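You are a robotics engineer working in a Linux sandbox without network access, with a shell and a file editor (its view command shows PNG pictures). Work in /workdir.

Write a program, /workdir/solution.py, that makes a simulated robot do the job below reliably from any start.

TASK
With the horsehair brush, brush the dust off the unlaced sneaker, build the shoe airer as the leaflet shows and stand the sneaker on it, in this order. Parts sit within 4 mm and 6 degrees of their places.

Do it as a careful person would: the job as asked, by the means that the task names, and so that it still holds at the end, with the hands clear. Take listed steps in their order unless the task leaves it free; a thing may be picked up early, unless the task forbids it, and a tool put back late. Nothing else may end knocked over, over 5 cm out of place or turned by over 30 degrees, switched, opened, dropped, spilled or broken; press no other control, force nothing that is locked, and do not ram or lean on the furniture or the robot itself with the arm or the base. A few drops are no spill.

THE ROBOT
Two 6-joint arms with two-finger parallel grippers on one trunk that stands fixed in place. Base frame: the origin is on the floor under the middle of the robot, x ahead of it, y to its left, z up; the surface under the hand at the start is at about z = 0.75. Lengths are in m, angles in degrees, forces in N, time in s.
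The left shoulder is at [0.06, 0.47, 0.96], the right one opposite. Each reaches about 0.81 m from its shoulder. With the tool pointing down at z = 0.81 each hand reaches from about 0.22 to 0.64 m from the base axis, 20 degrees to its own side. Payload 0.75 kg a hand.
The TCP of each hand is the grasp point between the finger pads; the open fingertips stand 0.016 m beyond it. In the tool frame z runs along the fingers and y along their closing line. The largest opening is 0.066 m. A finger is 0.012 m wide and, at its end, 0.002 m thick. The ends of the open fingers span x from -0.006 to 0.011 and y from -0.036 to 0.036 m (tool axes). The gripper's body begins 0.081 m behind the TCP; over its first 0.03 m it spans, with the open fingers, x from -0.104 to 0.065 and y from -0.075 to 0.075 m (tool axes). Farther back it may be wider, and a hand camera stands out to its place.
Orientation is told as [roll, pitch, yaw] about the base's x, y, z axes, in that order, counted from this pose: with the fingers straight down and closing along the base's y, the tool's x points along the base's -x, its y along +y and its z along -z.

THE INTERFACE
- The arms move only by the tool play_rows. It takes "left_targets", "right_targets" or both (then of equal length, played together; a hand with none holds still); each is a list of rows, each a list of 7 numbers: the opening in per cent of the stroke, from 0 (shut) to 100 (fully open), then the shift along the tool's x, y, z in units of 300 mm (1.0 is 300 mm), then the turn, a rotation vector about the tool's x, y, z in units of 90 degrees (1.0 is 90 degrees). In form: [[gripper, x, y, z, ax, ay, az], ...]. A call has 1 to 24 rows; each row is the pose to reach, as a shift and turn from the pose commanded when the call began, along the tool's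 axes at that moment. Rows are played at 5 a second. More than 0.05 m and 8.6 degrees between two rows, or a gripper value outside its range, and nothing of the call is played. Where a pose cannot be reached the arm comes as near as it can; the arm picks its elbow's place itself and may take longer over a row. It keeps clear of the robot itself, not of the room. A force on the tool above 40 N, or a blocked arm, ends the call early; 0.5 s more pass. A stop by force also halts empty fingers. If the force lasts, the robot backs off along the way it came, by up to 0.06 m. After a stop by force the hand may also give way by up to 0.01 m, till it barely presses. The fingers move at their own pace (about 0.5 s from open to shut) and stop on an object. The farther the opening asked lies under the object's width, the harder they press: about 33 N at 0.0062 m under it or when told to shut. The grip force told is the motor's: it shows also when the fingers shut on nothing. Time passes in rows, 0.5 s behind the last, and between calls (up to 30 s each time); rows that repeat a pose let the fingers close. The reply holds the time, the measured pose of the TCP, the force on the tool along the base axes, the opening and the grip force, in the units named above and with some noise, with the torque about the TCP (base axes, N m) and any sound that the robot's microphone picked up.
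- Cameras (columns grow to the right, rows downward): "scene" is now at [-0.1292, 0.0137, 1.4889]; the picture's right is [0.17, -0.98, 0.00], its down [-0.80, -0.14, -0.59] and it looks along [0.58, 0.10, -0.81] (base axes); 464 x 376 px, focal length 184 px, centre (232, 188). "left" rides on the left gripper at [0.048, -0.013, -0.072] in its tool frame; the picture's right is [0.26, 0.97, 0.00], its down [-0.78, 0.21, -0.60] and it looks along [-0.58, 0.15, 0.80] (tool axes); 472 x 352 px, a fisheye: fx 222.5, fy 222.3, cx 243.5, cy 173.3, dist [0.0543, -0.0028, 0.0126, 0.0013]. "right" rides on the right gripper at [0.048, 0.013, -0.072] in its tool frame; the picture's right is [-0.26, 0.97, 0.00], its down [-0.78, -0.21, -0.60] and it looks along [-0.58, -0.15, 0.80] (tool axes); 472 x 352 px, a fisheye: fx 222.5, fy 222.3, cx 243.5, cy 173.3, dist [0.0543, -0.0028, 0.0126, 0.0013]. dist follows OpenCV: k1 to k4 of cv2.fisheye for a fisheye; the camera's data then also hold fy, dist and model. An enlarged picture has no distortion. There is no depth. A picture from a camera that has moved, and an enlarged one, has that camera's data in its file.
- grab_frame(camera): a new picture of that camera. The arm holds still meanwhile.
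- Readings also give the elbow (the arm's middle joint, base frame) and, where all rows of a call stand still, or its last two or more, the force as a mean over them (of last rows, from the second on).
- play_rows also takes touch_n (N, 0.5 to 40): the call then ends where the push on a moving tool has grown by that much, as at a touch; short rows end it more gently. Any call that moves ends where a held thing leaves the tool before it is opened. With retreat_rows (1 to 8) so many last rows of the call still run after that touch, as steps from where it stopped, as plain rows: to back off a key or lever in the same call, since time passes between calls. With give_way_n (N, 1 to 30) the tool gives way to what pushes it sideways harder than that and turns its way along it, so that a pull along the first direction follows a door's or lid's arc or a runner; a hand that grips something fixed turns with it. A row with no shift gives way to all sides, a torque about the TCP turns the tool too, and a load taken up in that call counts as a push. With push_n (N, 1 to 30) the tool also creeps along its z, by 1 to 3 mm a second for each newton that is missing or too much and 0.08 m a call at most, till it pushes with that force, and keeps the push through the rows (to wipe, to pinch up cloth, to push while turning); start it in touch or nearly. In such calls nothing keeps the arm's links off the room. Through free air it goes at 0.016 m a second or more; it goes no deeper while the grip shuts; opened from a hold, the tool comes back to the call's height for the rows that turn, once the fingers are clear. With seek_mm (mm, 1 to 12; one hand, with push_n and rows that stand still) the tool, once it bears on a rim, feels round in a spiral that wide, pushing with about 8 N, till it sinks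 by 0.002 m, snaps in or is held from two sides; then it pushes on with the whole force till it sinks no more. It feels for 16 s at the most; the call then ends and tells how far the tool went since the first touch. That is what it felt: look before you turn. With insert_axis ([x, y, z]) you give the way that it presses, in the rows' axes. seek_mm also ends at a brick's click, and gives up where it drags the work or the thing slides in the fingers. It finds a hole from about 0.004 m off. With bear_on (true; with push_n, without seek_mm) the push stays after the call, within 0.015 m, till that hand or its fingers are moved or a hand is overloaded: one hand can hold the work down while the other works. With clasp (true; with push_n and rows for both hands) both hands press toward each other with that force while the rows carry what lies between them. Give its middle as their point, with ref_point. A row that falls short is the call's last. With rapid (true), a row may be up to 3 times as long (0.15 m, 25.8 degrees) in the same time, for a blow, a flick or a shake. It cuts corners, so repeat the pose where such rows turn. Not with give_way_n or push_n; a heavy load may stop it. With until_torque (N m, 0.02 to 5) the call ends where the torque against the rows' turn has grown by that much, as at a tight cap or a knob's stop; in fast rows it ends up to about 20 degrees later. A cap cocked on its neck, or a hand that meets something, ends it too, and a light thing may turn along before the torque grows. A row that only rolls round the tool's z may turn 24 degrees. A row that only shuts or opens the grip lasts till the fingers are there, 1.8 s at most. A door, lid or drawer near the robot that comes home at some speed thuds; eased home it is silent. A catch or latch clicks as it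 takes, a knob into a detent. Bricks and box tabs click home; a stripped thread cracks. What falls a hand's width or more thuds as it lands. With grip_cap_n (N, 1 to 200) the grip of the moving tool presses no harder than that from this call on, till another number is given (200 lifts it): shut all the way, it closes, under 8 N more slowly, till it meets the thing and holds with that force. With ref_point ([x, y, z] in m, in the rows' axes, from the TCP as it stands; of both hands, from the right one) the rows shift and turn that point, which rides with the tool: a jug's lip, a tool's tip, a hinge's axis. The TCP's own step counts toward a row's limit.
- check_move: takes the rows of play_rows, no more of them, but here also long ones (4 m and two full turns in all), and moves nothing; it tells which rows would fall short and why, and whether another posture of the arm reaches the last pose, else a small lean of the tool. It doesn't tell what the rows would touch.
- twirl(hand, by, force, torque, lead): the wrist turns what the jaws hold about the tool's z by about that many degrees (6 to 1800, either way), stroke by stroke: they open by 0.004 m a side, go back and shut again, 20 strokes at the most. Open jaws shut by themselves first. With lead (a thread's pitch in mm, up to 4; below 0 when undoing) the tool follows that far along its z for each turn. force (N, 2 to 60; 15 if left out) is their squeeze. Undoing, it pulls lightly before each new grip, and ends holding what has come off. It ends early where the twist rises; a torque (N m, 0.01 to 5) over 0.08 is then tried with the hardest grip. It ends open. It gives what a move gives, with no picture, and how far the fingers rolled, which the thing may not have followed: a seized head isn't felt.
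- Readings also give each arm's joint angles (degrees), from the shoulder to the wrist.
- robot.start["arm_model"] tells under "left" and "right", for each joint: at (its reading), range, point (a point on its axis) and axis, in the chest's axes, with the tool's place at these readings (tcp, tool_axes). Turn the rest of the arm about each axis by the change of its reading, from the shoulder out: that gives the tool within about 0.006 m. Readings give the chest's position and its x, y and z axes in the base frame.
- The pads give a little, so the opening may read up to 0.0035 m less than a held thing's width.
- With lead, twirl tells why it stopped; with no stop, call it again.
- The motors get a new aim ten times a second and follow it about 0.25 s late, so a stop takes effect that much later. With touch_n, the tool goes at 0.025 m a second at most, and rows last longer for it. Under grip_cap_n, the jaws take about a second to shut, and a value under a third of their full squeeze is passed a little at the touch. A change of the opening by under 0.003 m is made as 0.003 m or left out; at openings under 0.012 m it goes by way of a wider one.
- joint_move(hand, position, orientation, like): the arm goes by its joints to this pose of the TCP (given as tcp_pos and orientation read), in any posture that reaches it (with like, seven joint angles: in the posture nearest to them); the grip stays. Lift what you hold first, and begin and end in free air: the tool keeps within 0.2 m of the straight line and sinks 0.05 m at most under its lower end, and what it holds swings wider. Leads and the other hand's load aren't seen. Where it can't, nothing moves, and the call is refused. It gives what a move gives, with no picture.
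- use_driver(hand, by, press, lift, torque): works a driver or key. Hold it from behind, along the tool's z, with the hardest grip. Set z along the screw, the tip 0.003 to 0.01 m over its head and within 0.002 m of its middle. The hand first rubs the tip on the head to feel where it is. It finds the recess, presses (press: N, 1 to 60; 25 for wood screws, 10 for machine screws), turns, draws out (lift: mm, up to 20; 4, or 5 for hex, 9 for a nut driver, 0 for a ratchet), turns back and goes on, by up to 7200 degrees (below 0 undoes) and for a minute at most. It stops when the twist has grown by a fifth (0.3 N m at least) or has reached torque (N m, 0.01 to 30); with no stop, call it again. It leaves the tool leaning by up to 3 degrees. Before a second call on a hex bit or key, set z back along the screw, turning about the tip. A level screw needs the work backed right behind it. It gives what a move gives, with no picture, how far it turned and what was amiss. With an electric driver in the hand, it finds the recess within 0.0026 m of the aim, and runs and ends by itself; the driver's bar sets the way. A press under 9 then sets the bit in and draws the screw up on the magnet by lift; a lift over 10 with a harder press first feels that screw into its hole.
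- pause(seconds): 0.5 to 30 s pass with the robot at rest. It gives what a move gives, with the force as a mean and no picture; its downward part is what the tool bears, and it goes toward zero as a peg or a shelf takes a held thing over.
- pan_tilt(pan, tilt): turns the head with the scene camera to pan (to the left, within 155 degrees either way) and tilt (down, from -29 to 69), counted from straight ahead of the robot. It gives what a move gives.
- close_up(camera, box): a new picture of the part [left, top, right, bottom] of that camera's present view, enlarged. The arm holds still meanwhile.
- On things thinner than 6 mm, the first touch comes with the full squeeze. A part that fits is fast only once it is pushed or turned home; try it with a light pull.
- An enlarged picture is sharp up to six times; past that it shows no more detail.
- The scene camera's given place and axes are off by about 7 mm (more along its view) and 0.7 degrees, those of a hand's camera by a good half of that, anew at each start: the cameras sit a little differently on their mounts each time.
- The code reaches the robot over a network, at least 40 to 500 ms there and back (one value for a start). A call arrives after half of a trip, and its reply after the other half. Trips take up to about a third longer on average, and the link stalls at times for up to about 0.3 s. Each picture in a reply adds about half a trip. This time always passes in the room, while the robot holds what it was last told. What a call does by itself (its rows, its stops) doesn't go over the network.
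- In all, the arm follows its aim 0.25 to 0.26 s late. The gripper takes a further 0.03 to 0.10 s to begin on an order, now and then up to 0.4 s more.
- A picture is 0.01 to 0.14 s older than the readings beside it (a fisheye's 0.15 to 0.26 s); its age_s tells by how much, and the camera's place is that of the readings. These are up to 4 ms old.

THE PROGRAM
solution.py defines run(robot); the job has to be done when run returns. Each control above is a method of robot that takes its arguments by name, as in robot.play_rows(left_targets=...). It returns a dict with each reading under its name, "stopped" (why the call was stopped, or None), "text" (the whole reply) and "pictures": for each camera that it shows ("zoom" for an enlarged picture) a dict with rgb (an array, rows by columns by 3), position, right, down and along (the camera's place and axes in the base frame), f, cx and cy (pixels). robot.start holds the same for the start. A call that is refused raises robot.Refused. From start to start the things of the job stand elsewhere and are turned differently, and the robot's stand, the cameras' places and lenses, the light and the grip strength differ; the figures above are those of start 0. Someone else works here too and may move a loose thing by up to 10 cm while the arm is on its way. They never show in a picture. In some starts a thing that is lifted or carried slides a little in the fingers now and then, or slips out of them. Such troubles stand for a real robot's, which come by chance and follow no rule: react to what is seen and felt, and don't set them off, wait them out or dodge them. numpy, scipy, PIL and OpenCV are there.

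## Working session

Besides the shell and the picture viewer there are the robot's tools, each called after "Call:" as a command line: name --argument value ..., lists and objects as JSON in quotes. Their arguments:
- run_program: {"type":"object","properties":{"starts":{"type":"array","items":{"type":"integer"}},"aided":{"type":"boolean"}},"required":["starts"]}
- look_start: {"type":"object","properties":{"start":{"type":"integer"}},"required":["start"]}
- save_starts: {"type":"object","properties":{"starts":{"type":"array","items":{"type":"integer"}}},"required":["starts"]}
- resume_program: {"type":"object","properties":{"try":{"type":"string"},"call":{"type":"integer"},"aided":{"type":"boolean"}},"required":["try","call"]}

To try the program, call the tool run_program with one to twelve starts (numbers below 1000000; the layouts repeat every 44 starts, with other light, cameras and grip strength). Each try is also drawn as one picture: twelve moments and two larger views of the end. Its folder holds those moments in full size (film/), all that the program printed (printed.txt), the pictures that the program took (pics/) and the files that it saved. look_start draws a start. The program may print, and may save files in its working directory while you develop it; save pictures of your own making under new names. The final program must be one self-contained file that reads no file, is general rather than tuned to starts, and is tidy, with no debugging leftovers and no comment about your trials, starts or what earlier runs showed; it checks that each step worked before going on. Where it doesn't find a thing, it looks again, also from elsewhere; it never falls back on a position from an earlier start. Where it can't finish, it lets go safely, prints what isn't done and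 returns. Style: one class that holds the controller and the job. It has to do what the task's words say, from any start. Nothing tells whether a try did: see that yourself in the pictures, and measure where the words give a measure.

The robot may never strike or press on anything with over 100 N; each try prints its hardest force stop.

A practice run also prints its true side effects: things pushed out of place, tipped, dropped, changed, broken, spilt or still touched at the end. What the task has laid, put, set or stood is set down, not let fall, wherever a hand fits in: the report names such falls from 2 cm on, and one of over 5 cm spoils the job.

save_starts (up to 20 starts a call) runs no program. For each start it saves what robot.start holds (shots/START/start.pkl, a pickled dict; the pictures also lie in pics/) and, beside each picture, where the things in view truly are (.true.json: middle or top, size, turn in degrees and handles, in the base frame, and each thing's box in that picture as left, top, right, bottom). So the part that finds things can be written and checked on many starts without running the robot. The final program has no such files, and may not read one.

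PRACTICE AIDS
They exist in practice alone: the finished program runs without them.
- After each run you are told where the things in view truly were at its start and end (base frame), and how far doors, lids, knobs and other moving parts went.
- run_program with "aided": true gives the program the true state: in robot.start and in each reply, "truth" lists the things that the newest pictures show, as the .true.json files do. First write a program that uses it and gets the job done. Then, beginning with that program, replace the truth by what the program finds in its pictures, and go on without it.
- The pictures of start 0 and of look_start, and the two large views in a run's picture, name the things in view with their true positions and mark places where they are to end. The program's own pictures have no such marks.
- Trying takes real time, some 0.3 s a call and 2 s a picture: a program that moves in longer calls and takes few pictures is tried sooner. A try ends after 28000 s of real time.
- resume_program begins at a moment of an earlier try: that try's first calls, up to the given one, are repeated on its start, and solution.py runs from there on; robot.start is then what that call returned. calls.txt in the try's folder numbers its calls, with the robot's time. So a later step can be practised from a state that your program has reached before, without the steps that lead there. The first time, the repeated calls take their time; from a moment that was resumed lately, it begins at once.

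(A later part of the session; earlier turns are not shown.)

Call:
run_program --starts '[1]' --aided true

```text
start 1: the program ran to its end; ended at 5 s after 8 calls; force stops 0; side effects: none; picture: runs/003_start1/film.png
truly, at the start (base frame, m): horsehair brush middle [0.479, -0.039, 0.771], turned -91.0 degrees; unlaced sneaker middle [0.572, 0.218, 0.814], turned 118.0 degrees; notched airer side middle [0.265, 0.36, 0.794], turned -90.0 degrees; notched airer side middle [0.365, 0.36, 0.794], turned -90.0 degrees; heel stop middle [0.315, -0.3, 0.777], turned -90.0 degrees; airer slat middle [0.315, -0.257, 0.763], turned -90.0 degrees; airer slat middle [0.315, -0.214, 0.763], turned -90.0 degrees; airer slat middle [0.323, -0.18, 0.763], turned -90.0 degrees; airer slat middle [0.315, -0.128, 0.763], turned -90.0 degrees; airer slat middle [0.315, -0.085, 0.763], turned -90.0 degrees; airer foot middle [0.315, 0.085, 0.765], turned -90.0 degrees; airer parts board middle [0.315, 0.085, 0.759], turned -90.0 degrees; shoe stacker middle [0.591, -0.195, 0.824], turned -92.0 degrees; laced sneaker middle [0.582, -0.193, 0.805], turned 6.0 degrees
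truly, at the end (base frame, m): horsehair brush middle [0.479, -0.039, 0.771], turned -91.0 degrees; unlaced sneaker middle [0.572, 0.218, 0.814], turned 118.0 degrees; notched airer side middle [0.265, 0.36, 0.794], turned -90.0 degrees; notched airer side middle [0.365, 0.36, 0.794], turned -90.0 degrees; heel stop middle [0.315, -0.3, 0.777], turned -90.0 degrees; airer slat middle [0.315, -0.257, 0.763], turned -90.0 degrees; airer slat middle [0.315, -0.214, 0.763], turned -90.0 degrees; airer slat middle [0.323, -0.18, 0.763], turned -90.0 degrees; airer slat middle [0.315, -0.128, 0.763], turned -90.0 degrees; airer slat middle [0.315, -0.085, 0.763], turned -90.0 degrees; airer foot middle [0.315, 0.085, 0.765], turned -90.0 degrees; airer parts board middle [0.315, 0.085, 0.759], turned -90.0 degrees; shoe stacker middle [0.591, -0.195, 0.824], turned -92.0 degrees; laced sneaker middle [0.582, -0.193, 0.805], turned 6.0 degrees
clock: 1.6
left_tcp_pos: [0.37, 0.1923, 1.0163]
left_orientation: [0.6, 0.8, -0.1]
left_force: [2.1, -0.8, 1.4]
left_torque: [-0.03, 0.07, 0.03]
left_gripper_width: 0.0659
left_finger_force: 0.1
left_joint angles: [41.8, 12.1, 0.0, 82.7, 0.1, 86.3, 41.6]
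left_elbow: [0.15, 0.3889, 1.2408]
right_tcp_pos: [0.2605, -0.1244, 1.0784]
right_orientation: [-0.8, 0.5, 0.2]
right_force: [0.8, 0.3, 0.3]
right_torque: [-0.03, -0.03, 0.0]
right_gripper_width: 0.0659
right_finger_force: 0.1
right_joint angles: [59.9, 8.7, 0.0, 75.5, 0.1, 96.7, 59.6]
right_elbow: [0.1119, -0.3801, 1.248]
chest position: [-0.0001, -0.0, 0.9601]
chest axes: [[1.0, 0.0, 0.0], [0.0, 1.0, 0.0], [0.0, 0.0, 1.0]]
head pan, tilt: [-35.0, 55.0]
1.88 times; it has an f, cx and cy of its own
4.64 times; it has an f, cx and cy of its own {'position': array([-0.1337, -0.    ,  1.4851]), 'right': array([ 0., -1.,  0.]), 'down': array([-0.8473,  0.    , -0.5311]), 'along': array([ 0.5311,  0.    , -0.8473]), 'f': 894.4, 'cx': 519.7, 'cy': 178.7, 'age_s': 0.071} (376, 464, 3)
4.64 times; it has an f, cx and cy of its own {'position': array([-0.1337, -0.    ,  1.4851]), 'right': array([ 0., -1.,  0.]), 'down': array([-0.8473,  0.    , -0.5311]), 'along': array([ 0.5311,  0.    , -0.8473]), 'f': 894.4, 'cx': 148.5, 'cy': 178.7, 'age_s': 0.101} (376, 464, 3)
4.64 times; it has an f, cx and cy of its own {'position': array([-0.1337, -0.    ,  1.4851]), 'right': array([ 0., -1.,  0.]), 'down': array([-0.8473,  0.    , -0.5311]), 'along': array([ 0.5311,  0.    , -0.8473]), 'f': 894.4, 'cx': 380.5, 'cy': 364.3, 'age_s': 0.093} (376, 464, 3)
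4.64 times; it has an f, cx and cy of its own {'position': array([-0.1337, -0.    ,  1.4851]), 'right': array([ 0., -1.,  0.]), 'down': array([-0.8473,  0.    , -0.5311]), 'along': array([ 0.5311,  0.    , -0.8473]), 'f': 894.4, 'cx': 55.7, 'cy': 364.3, 'age_s': 0.076} (376, 464, 3)
4.64 times; it has an f, cx and cy of its own {'position': array([-0.1337, -0.    ,  1.4851]), 'right': array([ 0., -1.,  0.]), 'down': array([-0.8473,  0.    , -0.5311]), 'along': array([ 0.5311,  0.    , -0.8473]), 'f': 894.4, 'cx': -83.5, 'cy': 132.3, 'age_s': 0.073} (376, 464, 3)
```

```bash
cd /workdir; ls -R runs/003_start1; cat runs/003_start1/calls.txt
```

```text
runs/003_start1:
calls.txt
film
film.png
pics
printed.txt
solution.py

runs/003_start1/film:
00_0s.png
01_0s.png
02_0s.png
03_0s.png
04_0s.png
05_0s.png
06_5s.png
07_5s.png
08_5s.png
09_5s.png
10_5s.png
11_5s.png

runs/003_start1/pics:
000_left.json
000_left.png
000_right.json
000_right.png
000_scene.json
000_scene.png
002_zoom.json
002_zoom.png
004_zoom.json
004_zoom.png
005_zoom.json
005_zoom.png
006_zoom.json
006_zoom.png
007_zoom.json
007_zoom.png
008_zoom.json
008_zoom.png
1 1.6 s pan_tilt
2 1.7 s close_up
3 3.4 s pan_tilt
4 3.5 s close_up
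5 3.7 s close_up
6 4.0 s close_up
7 4.2 s close_up
8 4.5 s close_up
```

View /workdir/runs/003_start1/film.png

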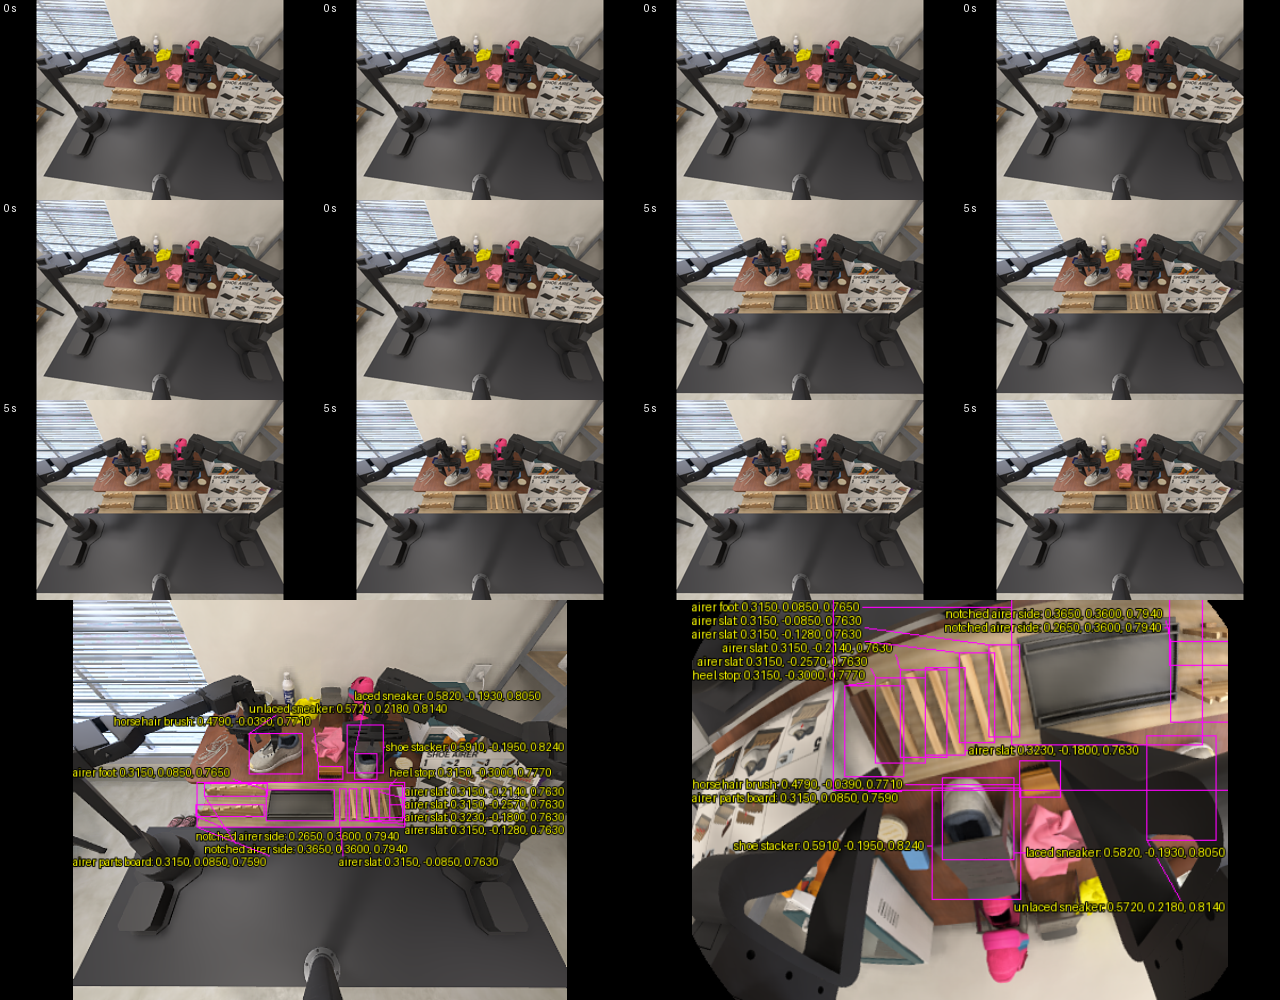

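```bash
cd /workdir; mkdir -p tmp; cat > mont.py <<'E'
import sys, cv2, numpy as np
# usage: mont.py out cols scale files...
out=sys.argv[1]; cols=int(sys.argv[2]); sc=float(sys.argv[3]); fs=sys.argv[4:]
ims=[cv2.imread(f) for f in fs]
ims=[cv2.resize(i,None,fx=sc,fy=sc,interpolation=cv2.INTER_CUBIC if sc>1 else cv2.INTER_AREA) for i in ims]
h=max(i.shape[0] for i in ims); w=max(i.shape[1] for i in ims)
rows=(len(ims)+cols-1)//cols
M=np.zeros((rows*h,cols*w,3),np.uint8)
for k,i in enumerate(ims):
    r,c=divmod(k,cols); M[r*h:r*h+i.shape[0],c*w:c*w+i.shape[1]]=i
    cv2.putText(M,fs[k].split('/')[-1][:-4],(c*w+3,r*h+12),0,0.45,(0,255,255),1)
cv2.imwrite(out,M)
E
python3 mont.py tmp/a.png 2 1.5 runs/003_start1/pics/00[245678]_zoom.png
```

```text
(no output)
```

View /workdir/tmp/a.png

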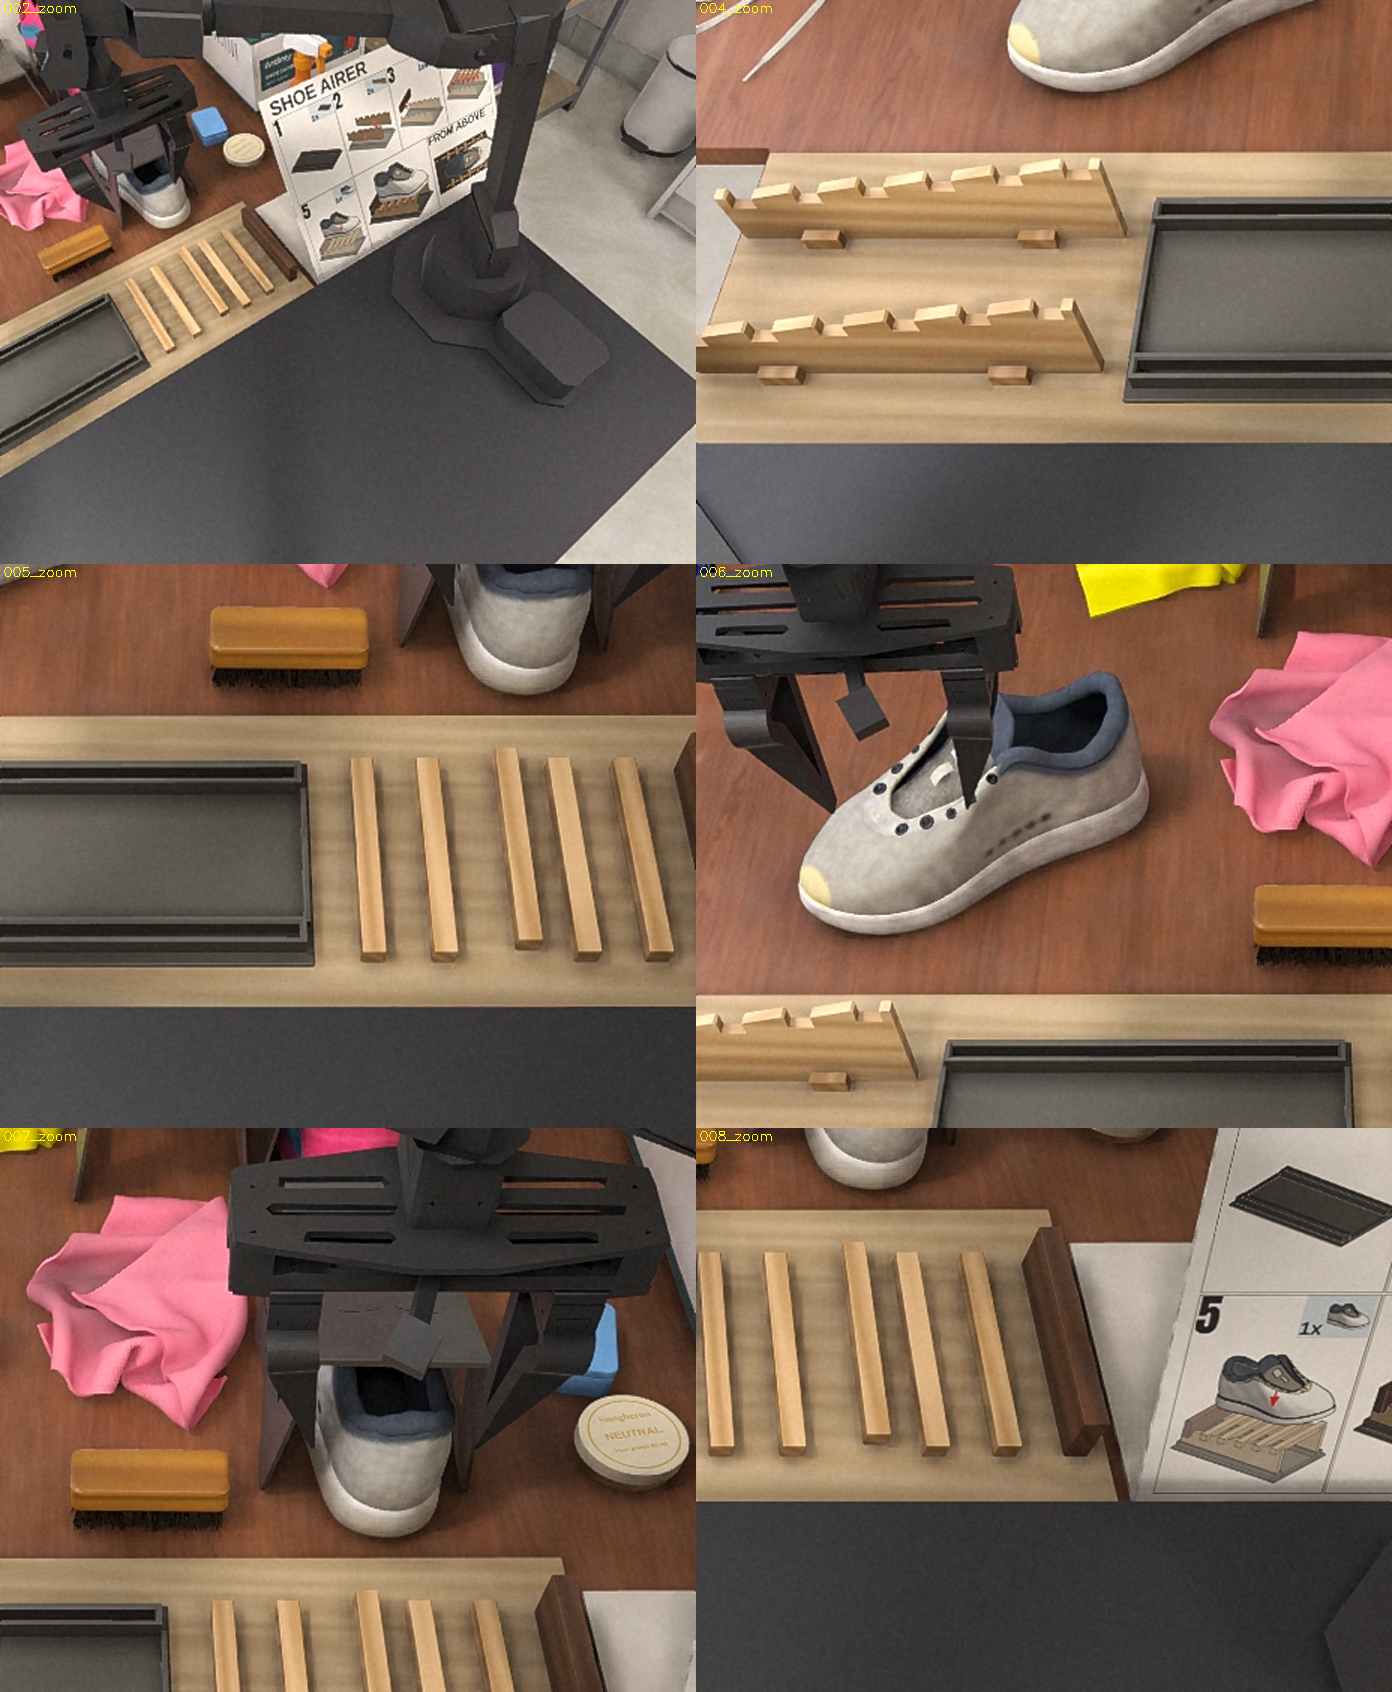

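```bash
cd /workdir; cat > solution.py <<'E'
import numpy as np
def proj(c,p):
    d=np.array(p)-c['position']
    return c['cx']+c['f']*d@c['right']/(d@c['along']), c['cy']+c['f']*d@c['down']/(d@c['along'])
def run(robot):
    T={t['name']:t for t in robot.start['truth']['things']} if isinstance(robot.start['truth'],dict) else {t['name']:t for t in robot.start['truth']}
    print(T)
    f=np.array(T['airer foot']['centre'])
    L=f+[-0.005,-0.625,0.118]
    r = robot.pan_tilt(pan=-35, tilt=45)
    r = robot.grab_frame(camera='scene')
    c=r['pictures']['scene']
    for dy in (0.15,0.05,-0.05,-0.15):
        for s in (-1,1):
            u,v=proj(c,L+[s*0.05,dy,s*0.065])
            robot.close_up(camera='scene', box=[u-28,v-23,u+28,v+23])
    r = robot.pan_tilt(pan=15, tilt=45)
    r = robot.grab_frame(camera='scene')
    c=r['pictures']['scene']
    u,v=proj(c,T['unlaced sneaker']['centre'])
    robot.close_up(camera='scene', box=[u-38,v-31,u+38,v+31])
E
```

```text
(no output)
```

Call:
run_program --starts '[11,17]' --aided true

```text
start 11: the program ran to its end; ended at 9 s after 13 calls; force stops 0; side effects: none; picture: runs/004_start11/film.png
truly, at the start (base frame, m): horsehair brush middle [0.485, 0.055, 0.771], turned -88.0 degrees; unlaced sneaker middle [0.511, 0.273, 0.814], turned -89.0 degrees; notched airer side middle [0.265, 0.46, 0.794], turned -90.0 degrees; notched airer side middle [0.365, 0.46, 0.794], turned -90.0 degrees; heel stop middle [0.315, -0.2, 0.777], turned -90.0 degrees; airer slat middle [0.315, -0.157, 0.763], turned -90.0 degrees; airer slat middle [0.315, -0.114, 0.763], turned -90.0 degrees; airer slat middle [0.315, -0.071, 0.763], turned -90.0 degrees; airer slat middle [0.315, -0.028, 0.763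], turned -90.0 degrees; airer slat middle [0.315, 0.015, 0.763], turned -90.0 degrees; airer foot middle [0.315, 0.185, 0.765], turned -90.0 degrees; airer parts board middle [0.315, 0.185, 0.759], turned -90.0 degrees; shoe stacker middle [0.591, -0.095, 0.824], turned -92.0 degrees; laced sneaker middle [0.582, -0.093, 0.805], turned 6.0 degrees; small spray bottle trigger middle [0.475, -0.415, 0.93], turned to -0.0 degrees (shut 0.0, open 20.0); leaflet middle [0.31, -0.44, 0.883], turned -90.0 degrees
truly, at the end (base frame, m): horsehair brush middle [0.485, 0.055, 0.771], turned -88.0 degrees; unlaced sneaker middle [0.511, 0.273, 0.814], turned -89.0 degrees; notched airer side middle [0.265, 0.46, 0.794], turned -90.0 degrees; notched airer side middle [0.365, 0.46, 0.794], turned -90.0 degrees; heel stop middle [0.315, -0.2, 0.777], turned -90.0 degrees; airer slat middle [0.315, -0.157, 0.763], turned -90.0 degrees; airer slat middle [0.315, -0.114, 0.763], turned -90.0 degrees; airer slat middle [0.315, -0.071, 0.763], turned -90.0 degrees; airer slat middle [0.315, -0.028, 0.763], turned -90.0 degrees; airer slat middle [0.315, 0.015, 0.763], turned -90.0 degrees; airer foot middle [0.315, 0.185, 0.765], turned -90.0 degrees; airer parts board middle [0.315, 0.185, 0.759], turned -90.0 degrees; shoe stacker middle [0.591, -0.095, 0.824], turned -92.0 degrees; laced sneaker middle [0.582, -0.093, 0.805], turned 6.0 degrees; small spray bottle trigger middle [0.475, -0.415, 0.93], turned to -0.0 degrees (shut 0.0, open 20.0); leaflet middle [0.31, -0.44, 0.883], turned -90.0 degrees
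truly, parts that move: small spray bottle trigger turns from 0 (shut) to 20 (open) degrees: -0 at the start, -0 to -0 on the way, -0 at the end
{'horsehair brush': {'name': 'horsehair brush', 'centre': [0.485, 0.055, 0.771], 'size': [0.108, 0.04, 0.043], 'yaw': -88.0, 'tilt': 0, 'foot_top_z': [0.75, 0.793]}, 'unlaced sneaker': {'name': 'unlaced sneaker', 'centre': [0.511, 0.273, 0.814], 'size': [0.267, 0.107, 0.128], 'yaw': -89.0, 'tilt': 0, 'foot_top_z': [0.75, 0.878]}, 'notched airer side': {'name': 'notched airer side', 'centre': [0.365, 0.46, 0.794], 'size': [0.25, 0.008, 0.076], 'yaw': -90.0, 'tilt': 0, 'foot_top_z': [0.756, 0.832]}, 'heel stop': {'name': 'heel stop', 'centre': [0.315, -0.2, 0.777], 'size': [0.015, 0.144, 0.042], 'yaw': -90.0, 'tilt': 0, 'foot_top_z': [0.756, 0.798]}, 'airer slat': {'name': 'airer slat', 'centre': [0.315, 0.015, 0.763], 'size': [0.015, 0.144, 0.015], 'yaw': -90.0, 'tilt': 0, 'foot_top_z': [0.756, 0.771]}, 'airer foot': {'name': 'airer foot', 'centre': [0.315, 0.185, 0.765], 'size': [0.27, 0.15, 0.018], 'yaw': -90.0, 'tilt': 0, 'foot_top_z': [0.756, 0.774]}, 'airer parts board': {'name': 'airer parts board', 'centre': [0.315, 0.185, 0.759], 'size': [0.81, 0.235, 0.018], 'yaw': -90.0, 'tilt': 0, 'foot_top_z': [0.75, 0.768]}, 'shoe stacker': {'name': 'shoe stacker', 'centre': [0.591, -0.095, 0.824], 'size': [0.147, 0.235, 0.148], 'yaw': -92.0, 'tilt': 0, 'foot_top_z': [0.75, 0.898]}, 'laced sneaker': {'name': 'laced sneaker', 'centre': [0.582, -0.093, 0.805], 'size': [0.267, 0.107, 0.11], 'yaw': 6.0, 'tilt': 0, 'foot_top_z': [0.75, 0.86]}, 'small spray bottle trigger': {'name': 'small spray bottle trigger', 'centre': [0.475, -0.415, 0.93], 'handles': [[0.468, -0.417, 0.925]], 'moves': 'turns', 'axis': [0.17, -0.98, 0.0], 'pivot': [0.479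, -0.415, 0.953], 'now': -0.0, 'shut_open': [0.0, 20.0]}, 'leaflet': {'name': 'leaflet', 'centre': [0.31, -0.44, 0.883], 'size': [0.42, 0.193, 0.265], 'yaw': -90.0, 'tilt': 0, 'foot_top_z': [0.75, 1.015]}}

start 17: the program ran to its end; ended at 5 s after 13 calls; force stops 0; side effects: none; picture: runs/004_start17/film.png
truly, at the start (base frame, m): horsehair brush middle [0.587, -0.017, 0.771], turned -86.0 degrees; unlaced sneaker middle [0.651, 0.27, 0.814], turned 89.0 degrees; notched airer side middle [0.365, 0.36, 0.794], turned -90.0 degrees; notched airer side middle [0.465, 0.36, 0.794], turned -90.0 degrees; heel stop middle [0.415, -0.3, 0.777], turned -90.0 degrees; airer slat middle [0.415, -0.257, 0.763], turned -90.0 degrees; airer slat middle [0.415, -0.214, 0.763], turned -90.0 degrees; airer slat middle [0.415, -0.171, 0.763], turned -90.0 degrees; airer slat middle [0.415, -0.128, 0.763], turned -90.0 degrees; airer slat middle [0.415, -0.085, 0.763], turned -90.0 degrees; airer foot middle [0.415, 0.085, 0.765], turned -90.0 degrees; airer parts board middle [0.415, 0.085, 0.759], turned -90.0 degrees; shoe stacker middle [0.691, -0.195, 0.824], turned -92.0 degrees; laced sneaker middle [0.682, -0.193, 0.805], turned 6.0 degrees; leaflet middle [0.41, -0.54, 0.883], turned -90.0 degrees
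truly, at the end (base frame, m): horsehair brush middle [0.587, -0.017, 0.771], turned -86.0 degrees; unlaced sneaker middle [0.651, 0.27, 0.814], turned 89.0 degrees; notched airer side middle [0.365, 0.36, 0.794], turned -90.0 degrees; notched airer side middle [0.465, 0.36, 0.794], turned -90.0 degrees; heel stop middle [0.415, -0.3, 0.777], turned -90.0 degrees; airer slat middle [0.415, -0.257, 0.763], turned -90.0 degrees; airer slat middle [0.415, -0.214, 0.763], turned -90.0 degrees; airer slat middle [0.415, -0.171, 0.763], turned -90.0 degrees; airer slat middle [0.415, -0.128, 0.763], turned -90.0 degrees; airer slat middle [0.415, -0.085, 0.763], turned -90.0 degrees; airer foot middle [0.415, 0.085, 0.765], turned -90.0 degrees; airer parts board middle [0.415, 0.085, 0.759], turned -90.0 degrees; shoe stacker middle [0.691, -0.195, 0.824], turned -92.0 degrees; laced sneaker middle [0.682, -0.193, 0.805], turned 6.0 degrees
{'horsehair brush': {'name': 'horsehair brush', 'centre': [0.587, -0.017, 0.771], 'size': [0.108, 0.04, 0.043], 'yaw': -86.0, 'tilt': 0, 'foot_top_z': [0.75, 0.793]}, 'unlaced sneaker': {'name': 'unlaced sneaker', 'centre': [0.651, 0.27, 0.814], 'size': [0.267, 0.107, 0.128], 'yaw': 89.0, 'tilt': 0, 'foot_top_z': [0.75, 0.878]}, 'notched airer side': {'name': 'notched airer side', 'centre': [0.465, 0.36, 0.794], 'size': [0.25, 0.008, 0.076], 'yaw': -90.0, 'tilt': 0, 'foot_top_z': [0.756, 0.832]}, 'heel stop': {'name': 'heel stop', 'centre': [0.415, -0.3, 0.777], 'size': [0.015, 0.144, 0.042], 'yaw': -90.0, 'tilt': 0, 'foot_top_z': [0.756, 0.798]}, 'airer slat': {'name': 'airer slat', 'centre': [0.415, -0.085, 0.763], 'size': [0.015, 0.144, 0.015], 'yaw': -90.0, 'tilt': 0, 'foot_top_z': [0.756, 0.771]}, 'airer foot': {'name': 'airer foot',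 'centre': [0.415, 0.085, 0.765], 'size': [0.27, 0.15, 0.018], 'yaw': -90.0, 'tilt': 0, 'foot_top_z': [0.756, 0.774]}, 'airer parts board': {'name': 'airer parts board', 'centre': [0.415, 0.085, 0.759], 'size': [0.81, 0.235, 0.018], 'yaw': -90.0, 'tilt': 0, 'foot_top_z': [0.75, 0.768]}, 'shoe stacker': {'name': 'shoe stacker', 'centre': [0.691, -0.195, 0.824], 'size': [0.147, 0.235, 0.148], 'yaw': -92.0, 'tilt': 0, 'foot_top_z': [0.75, 0.898]}, 'laced sneaker': {'name': 'laced sneaker', 'centre': [0.682, -0.193, 0.805], 'size': [0.267, 0.107, 0.11], 'yaw': 6.0, 'tilt': 0, 'foot_top_z': [0.75, 0.86]}, 'leaflet': {'name': 'leaflet', 'centre': [0.41, -0.54, 0.883], 'size': [0.42, 0.193, 0.265], 'yaw': -90.0, 'tilt': 0, 'foot_top_z': [0.75, 1.015]}}
```

```bash
cd /workdir; python3 mont.py tmp/a.png 4 1 runs/004_start11/pics/*_zoom.png;  python3 mont.py tmp/b.png 4 1 runs/004_start17/pics/*_zoom.png
```

```text
(no output)
```

View /workdir/tmp/a.png

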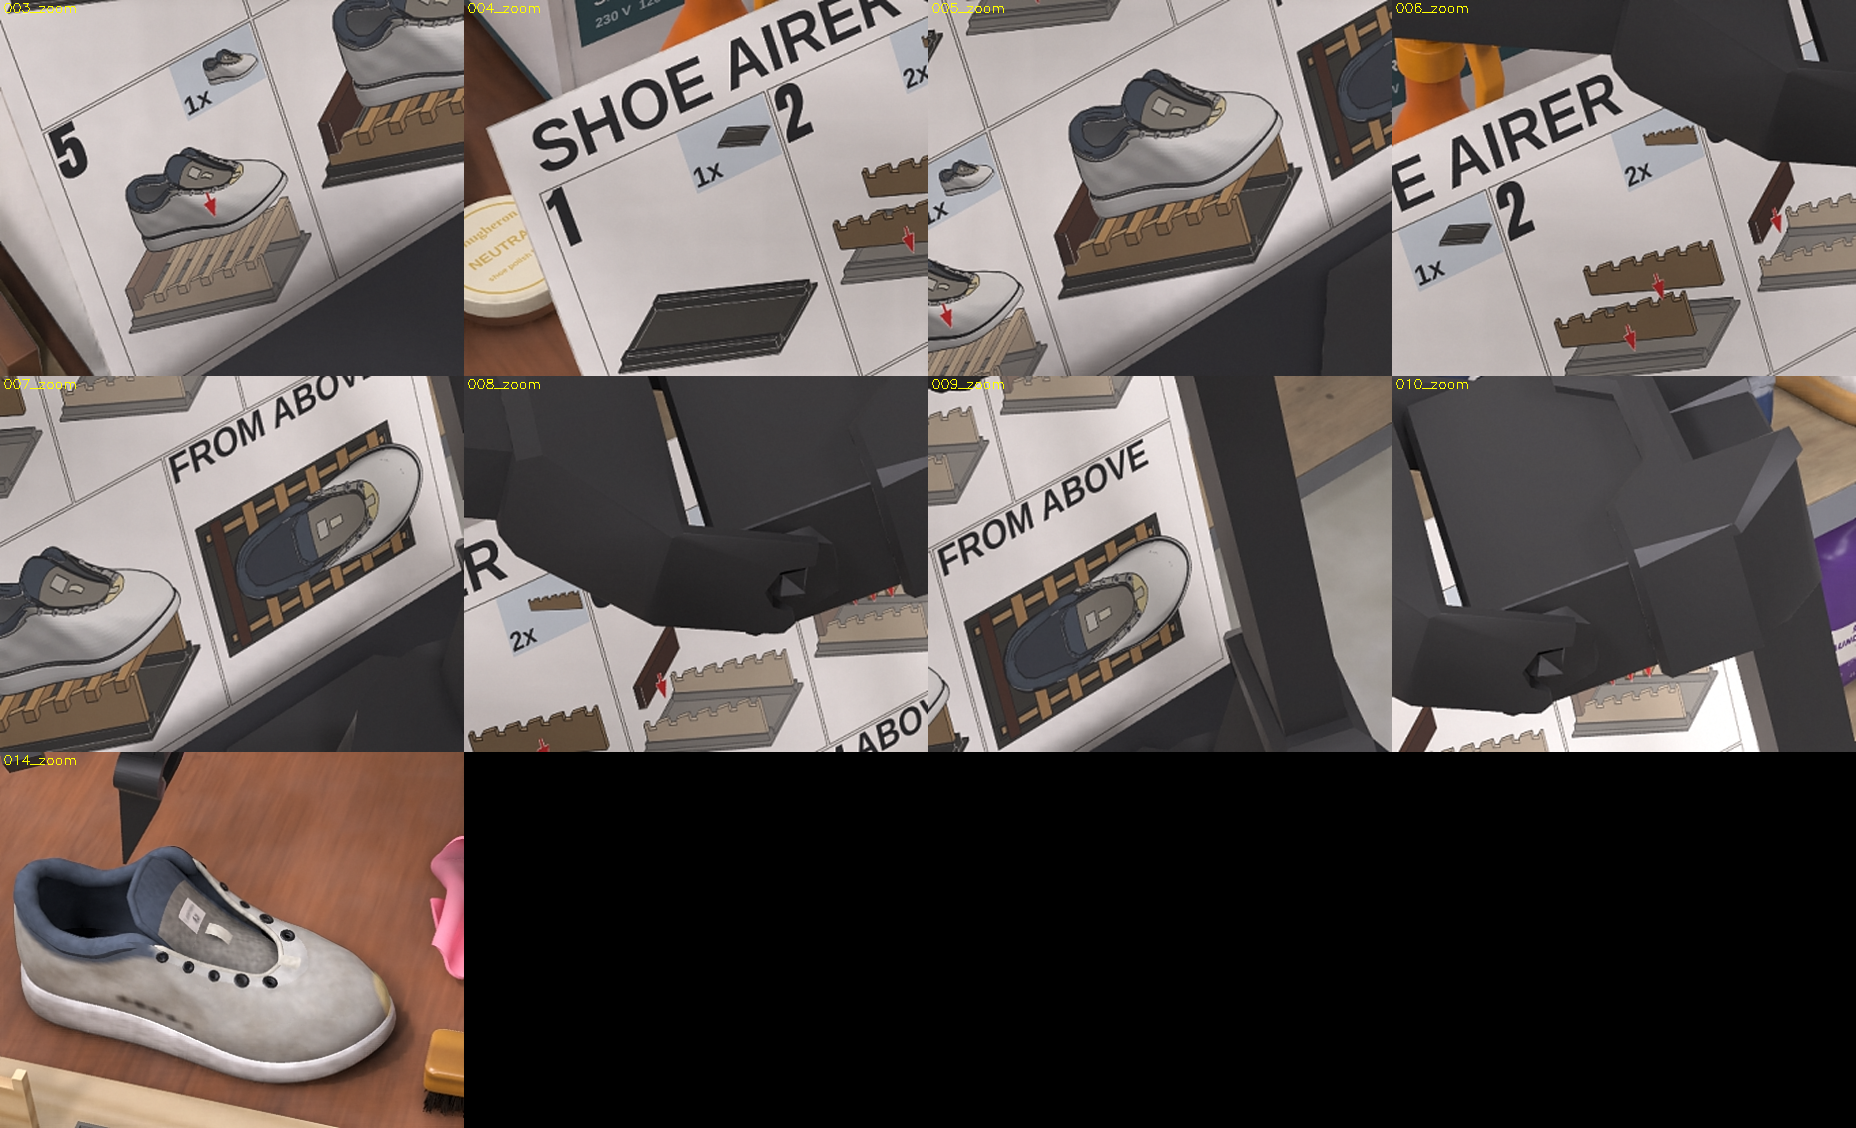

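View /workdir/tmp/b.png

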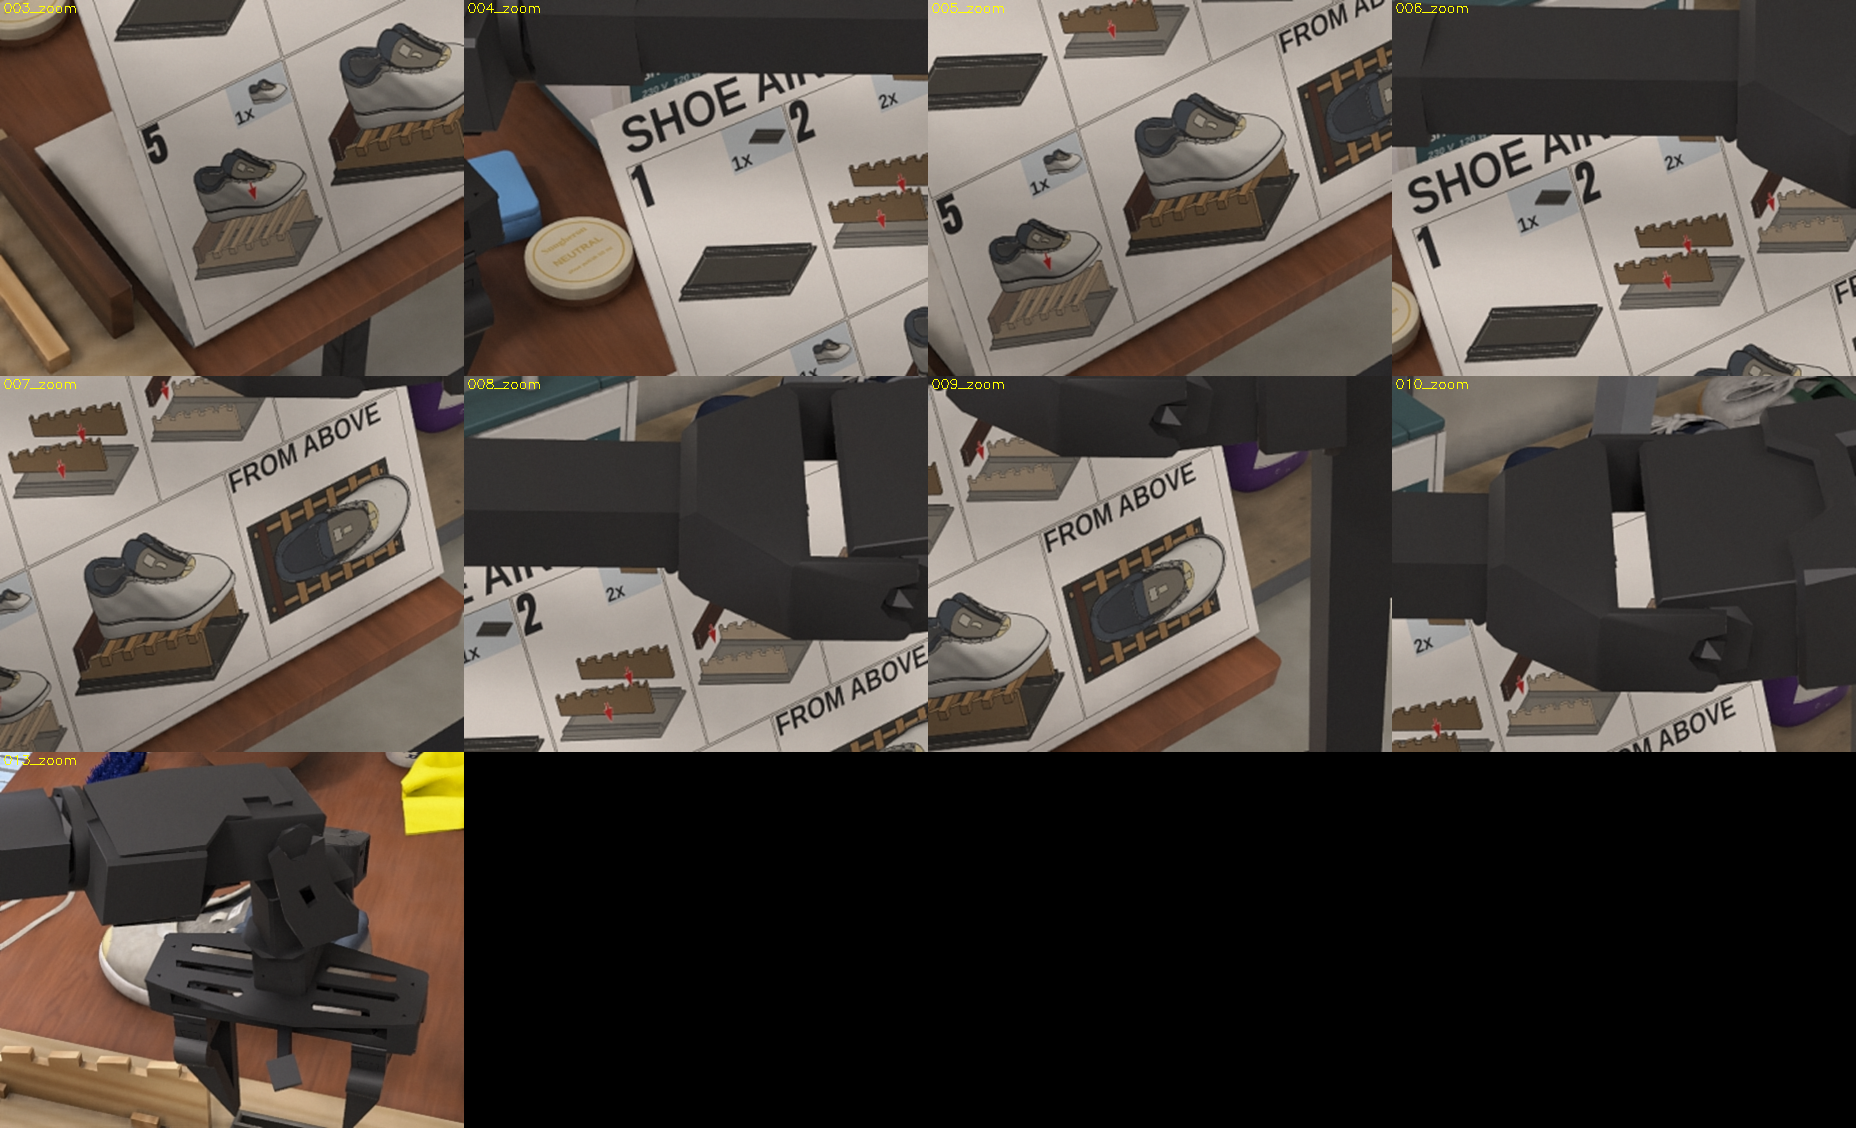

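```bash
cd /workdir
cat > base.py <<'E'
import numpy as np, pickle, math
from scipy.spatial.transform import Rotation as Rot
R0=np.diag([-1.,1,-1])
def rpy(r,p,y): return Rot.from_euler('xyz',[r,p,y],degrees=True).as_matrix()@R0
def to_rpy(R): return Rot.from_matrix(R@R0).as_euler('xyz',degrees=True)
def proj(c,p):
    d=np.array(p)-c['position']
    return c['cx']+c['f']*d@c['right']/(d@c['along']), c['cy']+c['f']*d@c['down']/(d@c['along'])
class B:
    def __init__(s,robot):
        s.robot=robot; s.r=robot.start; s.log=[('start',{},robot.start)]; s.g={'left':100,'right':100}
        s.cmd={h:(np.array(s.r[h+'_tcp_pos']),rpy(0,0,0)) for h in s.g}
        t=robot.start.get('truth') or []
        s.T={}
        for x in t: s.T.setdefault(x['name'],[]).append(x)
    def call(s,name,**kw):
        r=getattr(s.robot,name)(**kw)
        s.log.append((name,kw,r))
        if 'left_tcp_pos' in r: s.r=r
        return r
    def pose(s,h): return np.array(s.r[h+'_tcp_pos']), rpy(*s.r[h+'_orientation'])
    def go(s,h,p,R=None,g=None,step=0.03,ang=6,hold=0,**kw):
        p=np.array(p,float)
        p0,Rc=s.cmd[h]
        if R is None: R=Rc
        if g is not None: s.g[h]=g
        d=Rc.T@(p-p0); w=Rot.from_matrix(Rc.T@R).as_rotvec(degrees=True)
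        n=max(1,math.ceil(np.linalg.norm(d)/step),math.ceil(np.linalg.norm(w)/ang))
        if n+hold>24:
            s.go(h,(p+p0)/2,Rc@Rot.from_rotvec(w/2,degrees=True).as_matrix(),g,step,ang,0,**kw)
            return s.go(h,p,R,g,step,ang,hold,**kw)
        rows=[[s.g[h]]+list(d*k/n/0.3)+list(w*k/n/90) for k in range(1,n+1)]
        rows+= [rows[-1]]*hold
        r=s.call('play_rows',**{h+'_targets':[[float(x) for x in q] for q in rows]},**kw)
        s.cmd[h]=(p,R)
        return r
    def jm(s,h,p,o):
        r=s.call('joint_move',hand=h,position=[float(x) for x in p],orientation=[float(x) for x in o])
        s.cmd[h]=(np.array(p,float),rpy(*o)); return r
    def show(s,h,tag=''):
        p,R=s.pose(h); pc,Rc=s.cmd[h]
        print(tag,h,'t',s.r['clock'],'p',np.round(p*1000,1),'p-cmd',np.round((p-pc)*1000,1),'rot-cmd',np.round(Rot.from_matrix(R@Rc.T).as_rotvec(degrees=True),1),'F',s.r[h+'_force'],'w',s.r[h+'_gripper_width'],s.r[h+'_finger_force'],s.r['stopped'] or '')
    def save(s): pickle.dump(s.log,open('log.pkl','wb'))
E
cat > exp.py <<'E'
def run(robot):
    b=B(robot)
    try: go(b)
    finally: b.save()
def go(b):
    f=np.array(b.T['airer foot'][0]['centre'])
    r=b.jm('left',[0.30,0.50,1.05],[0,0,0]); print(r['text'], r['pictures'].keys()); b.show('left')
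    r=b.jm('right',[0.15,-0.15,1.05],[0,0,0]); b.show('right')
    b.call('pan_tilt',pan=10,tilt=55)
    c=b.call('grab_frame',camera='scene')['pictures']['scene']
    def zoom(p,w=39):
        u,v=proj(c,p); return b.call('close_up',camera='scene',box=[u-w,v-w*.81,u+w,v+w*.81])
    zoom(f+[0,0,0]); zoom(f+[0,0.275,0.02]); zoom(b.T['unlaced sneaker'][0]['centre']); zoom(f+[0,-0.275,0.02])
    b.call('pan_tilt',pan=-35,tilt=45)
    c=b.call('grab_frame',camera='scene')['pictures']['scene']
    zoom(f+[-0.005,-0.625,0.118],70)
    r=b.go('left',f+[-0.03,0.275,0.17]); print(r['text'], r['pictures'].keys()); b.show('left')
    b.call('grab_frame',camera='left')
    b.go('left',f+[-0.03,0.1,0.15]); b.show('left')
    b.call('grab_frame',camera='left')
    b.go('left',f+[-0.03,0.0,0.10]); b.show('left')
    b.call('grab_frame',camera='left')
    r=b.call('close_up',camera='left',box=[136,76,336,226]); print(r['text'],{k:v for k,v in r['pictures']['zoom'].items() if k!='rgb'})
    p=f+[-0.03,0.0,0.10]
    for ax in range(3):
        for d in [1]*8+[-1]*12+[1]*4:
            p[ax]+=d*0.001
            b.go('left',p); b.show('left','ax%d %+d'%(ax,d))
E
cat base.py exp.py > solution.py
```

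```text
(no output)
```

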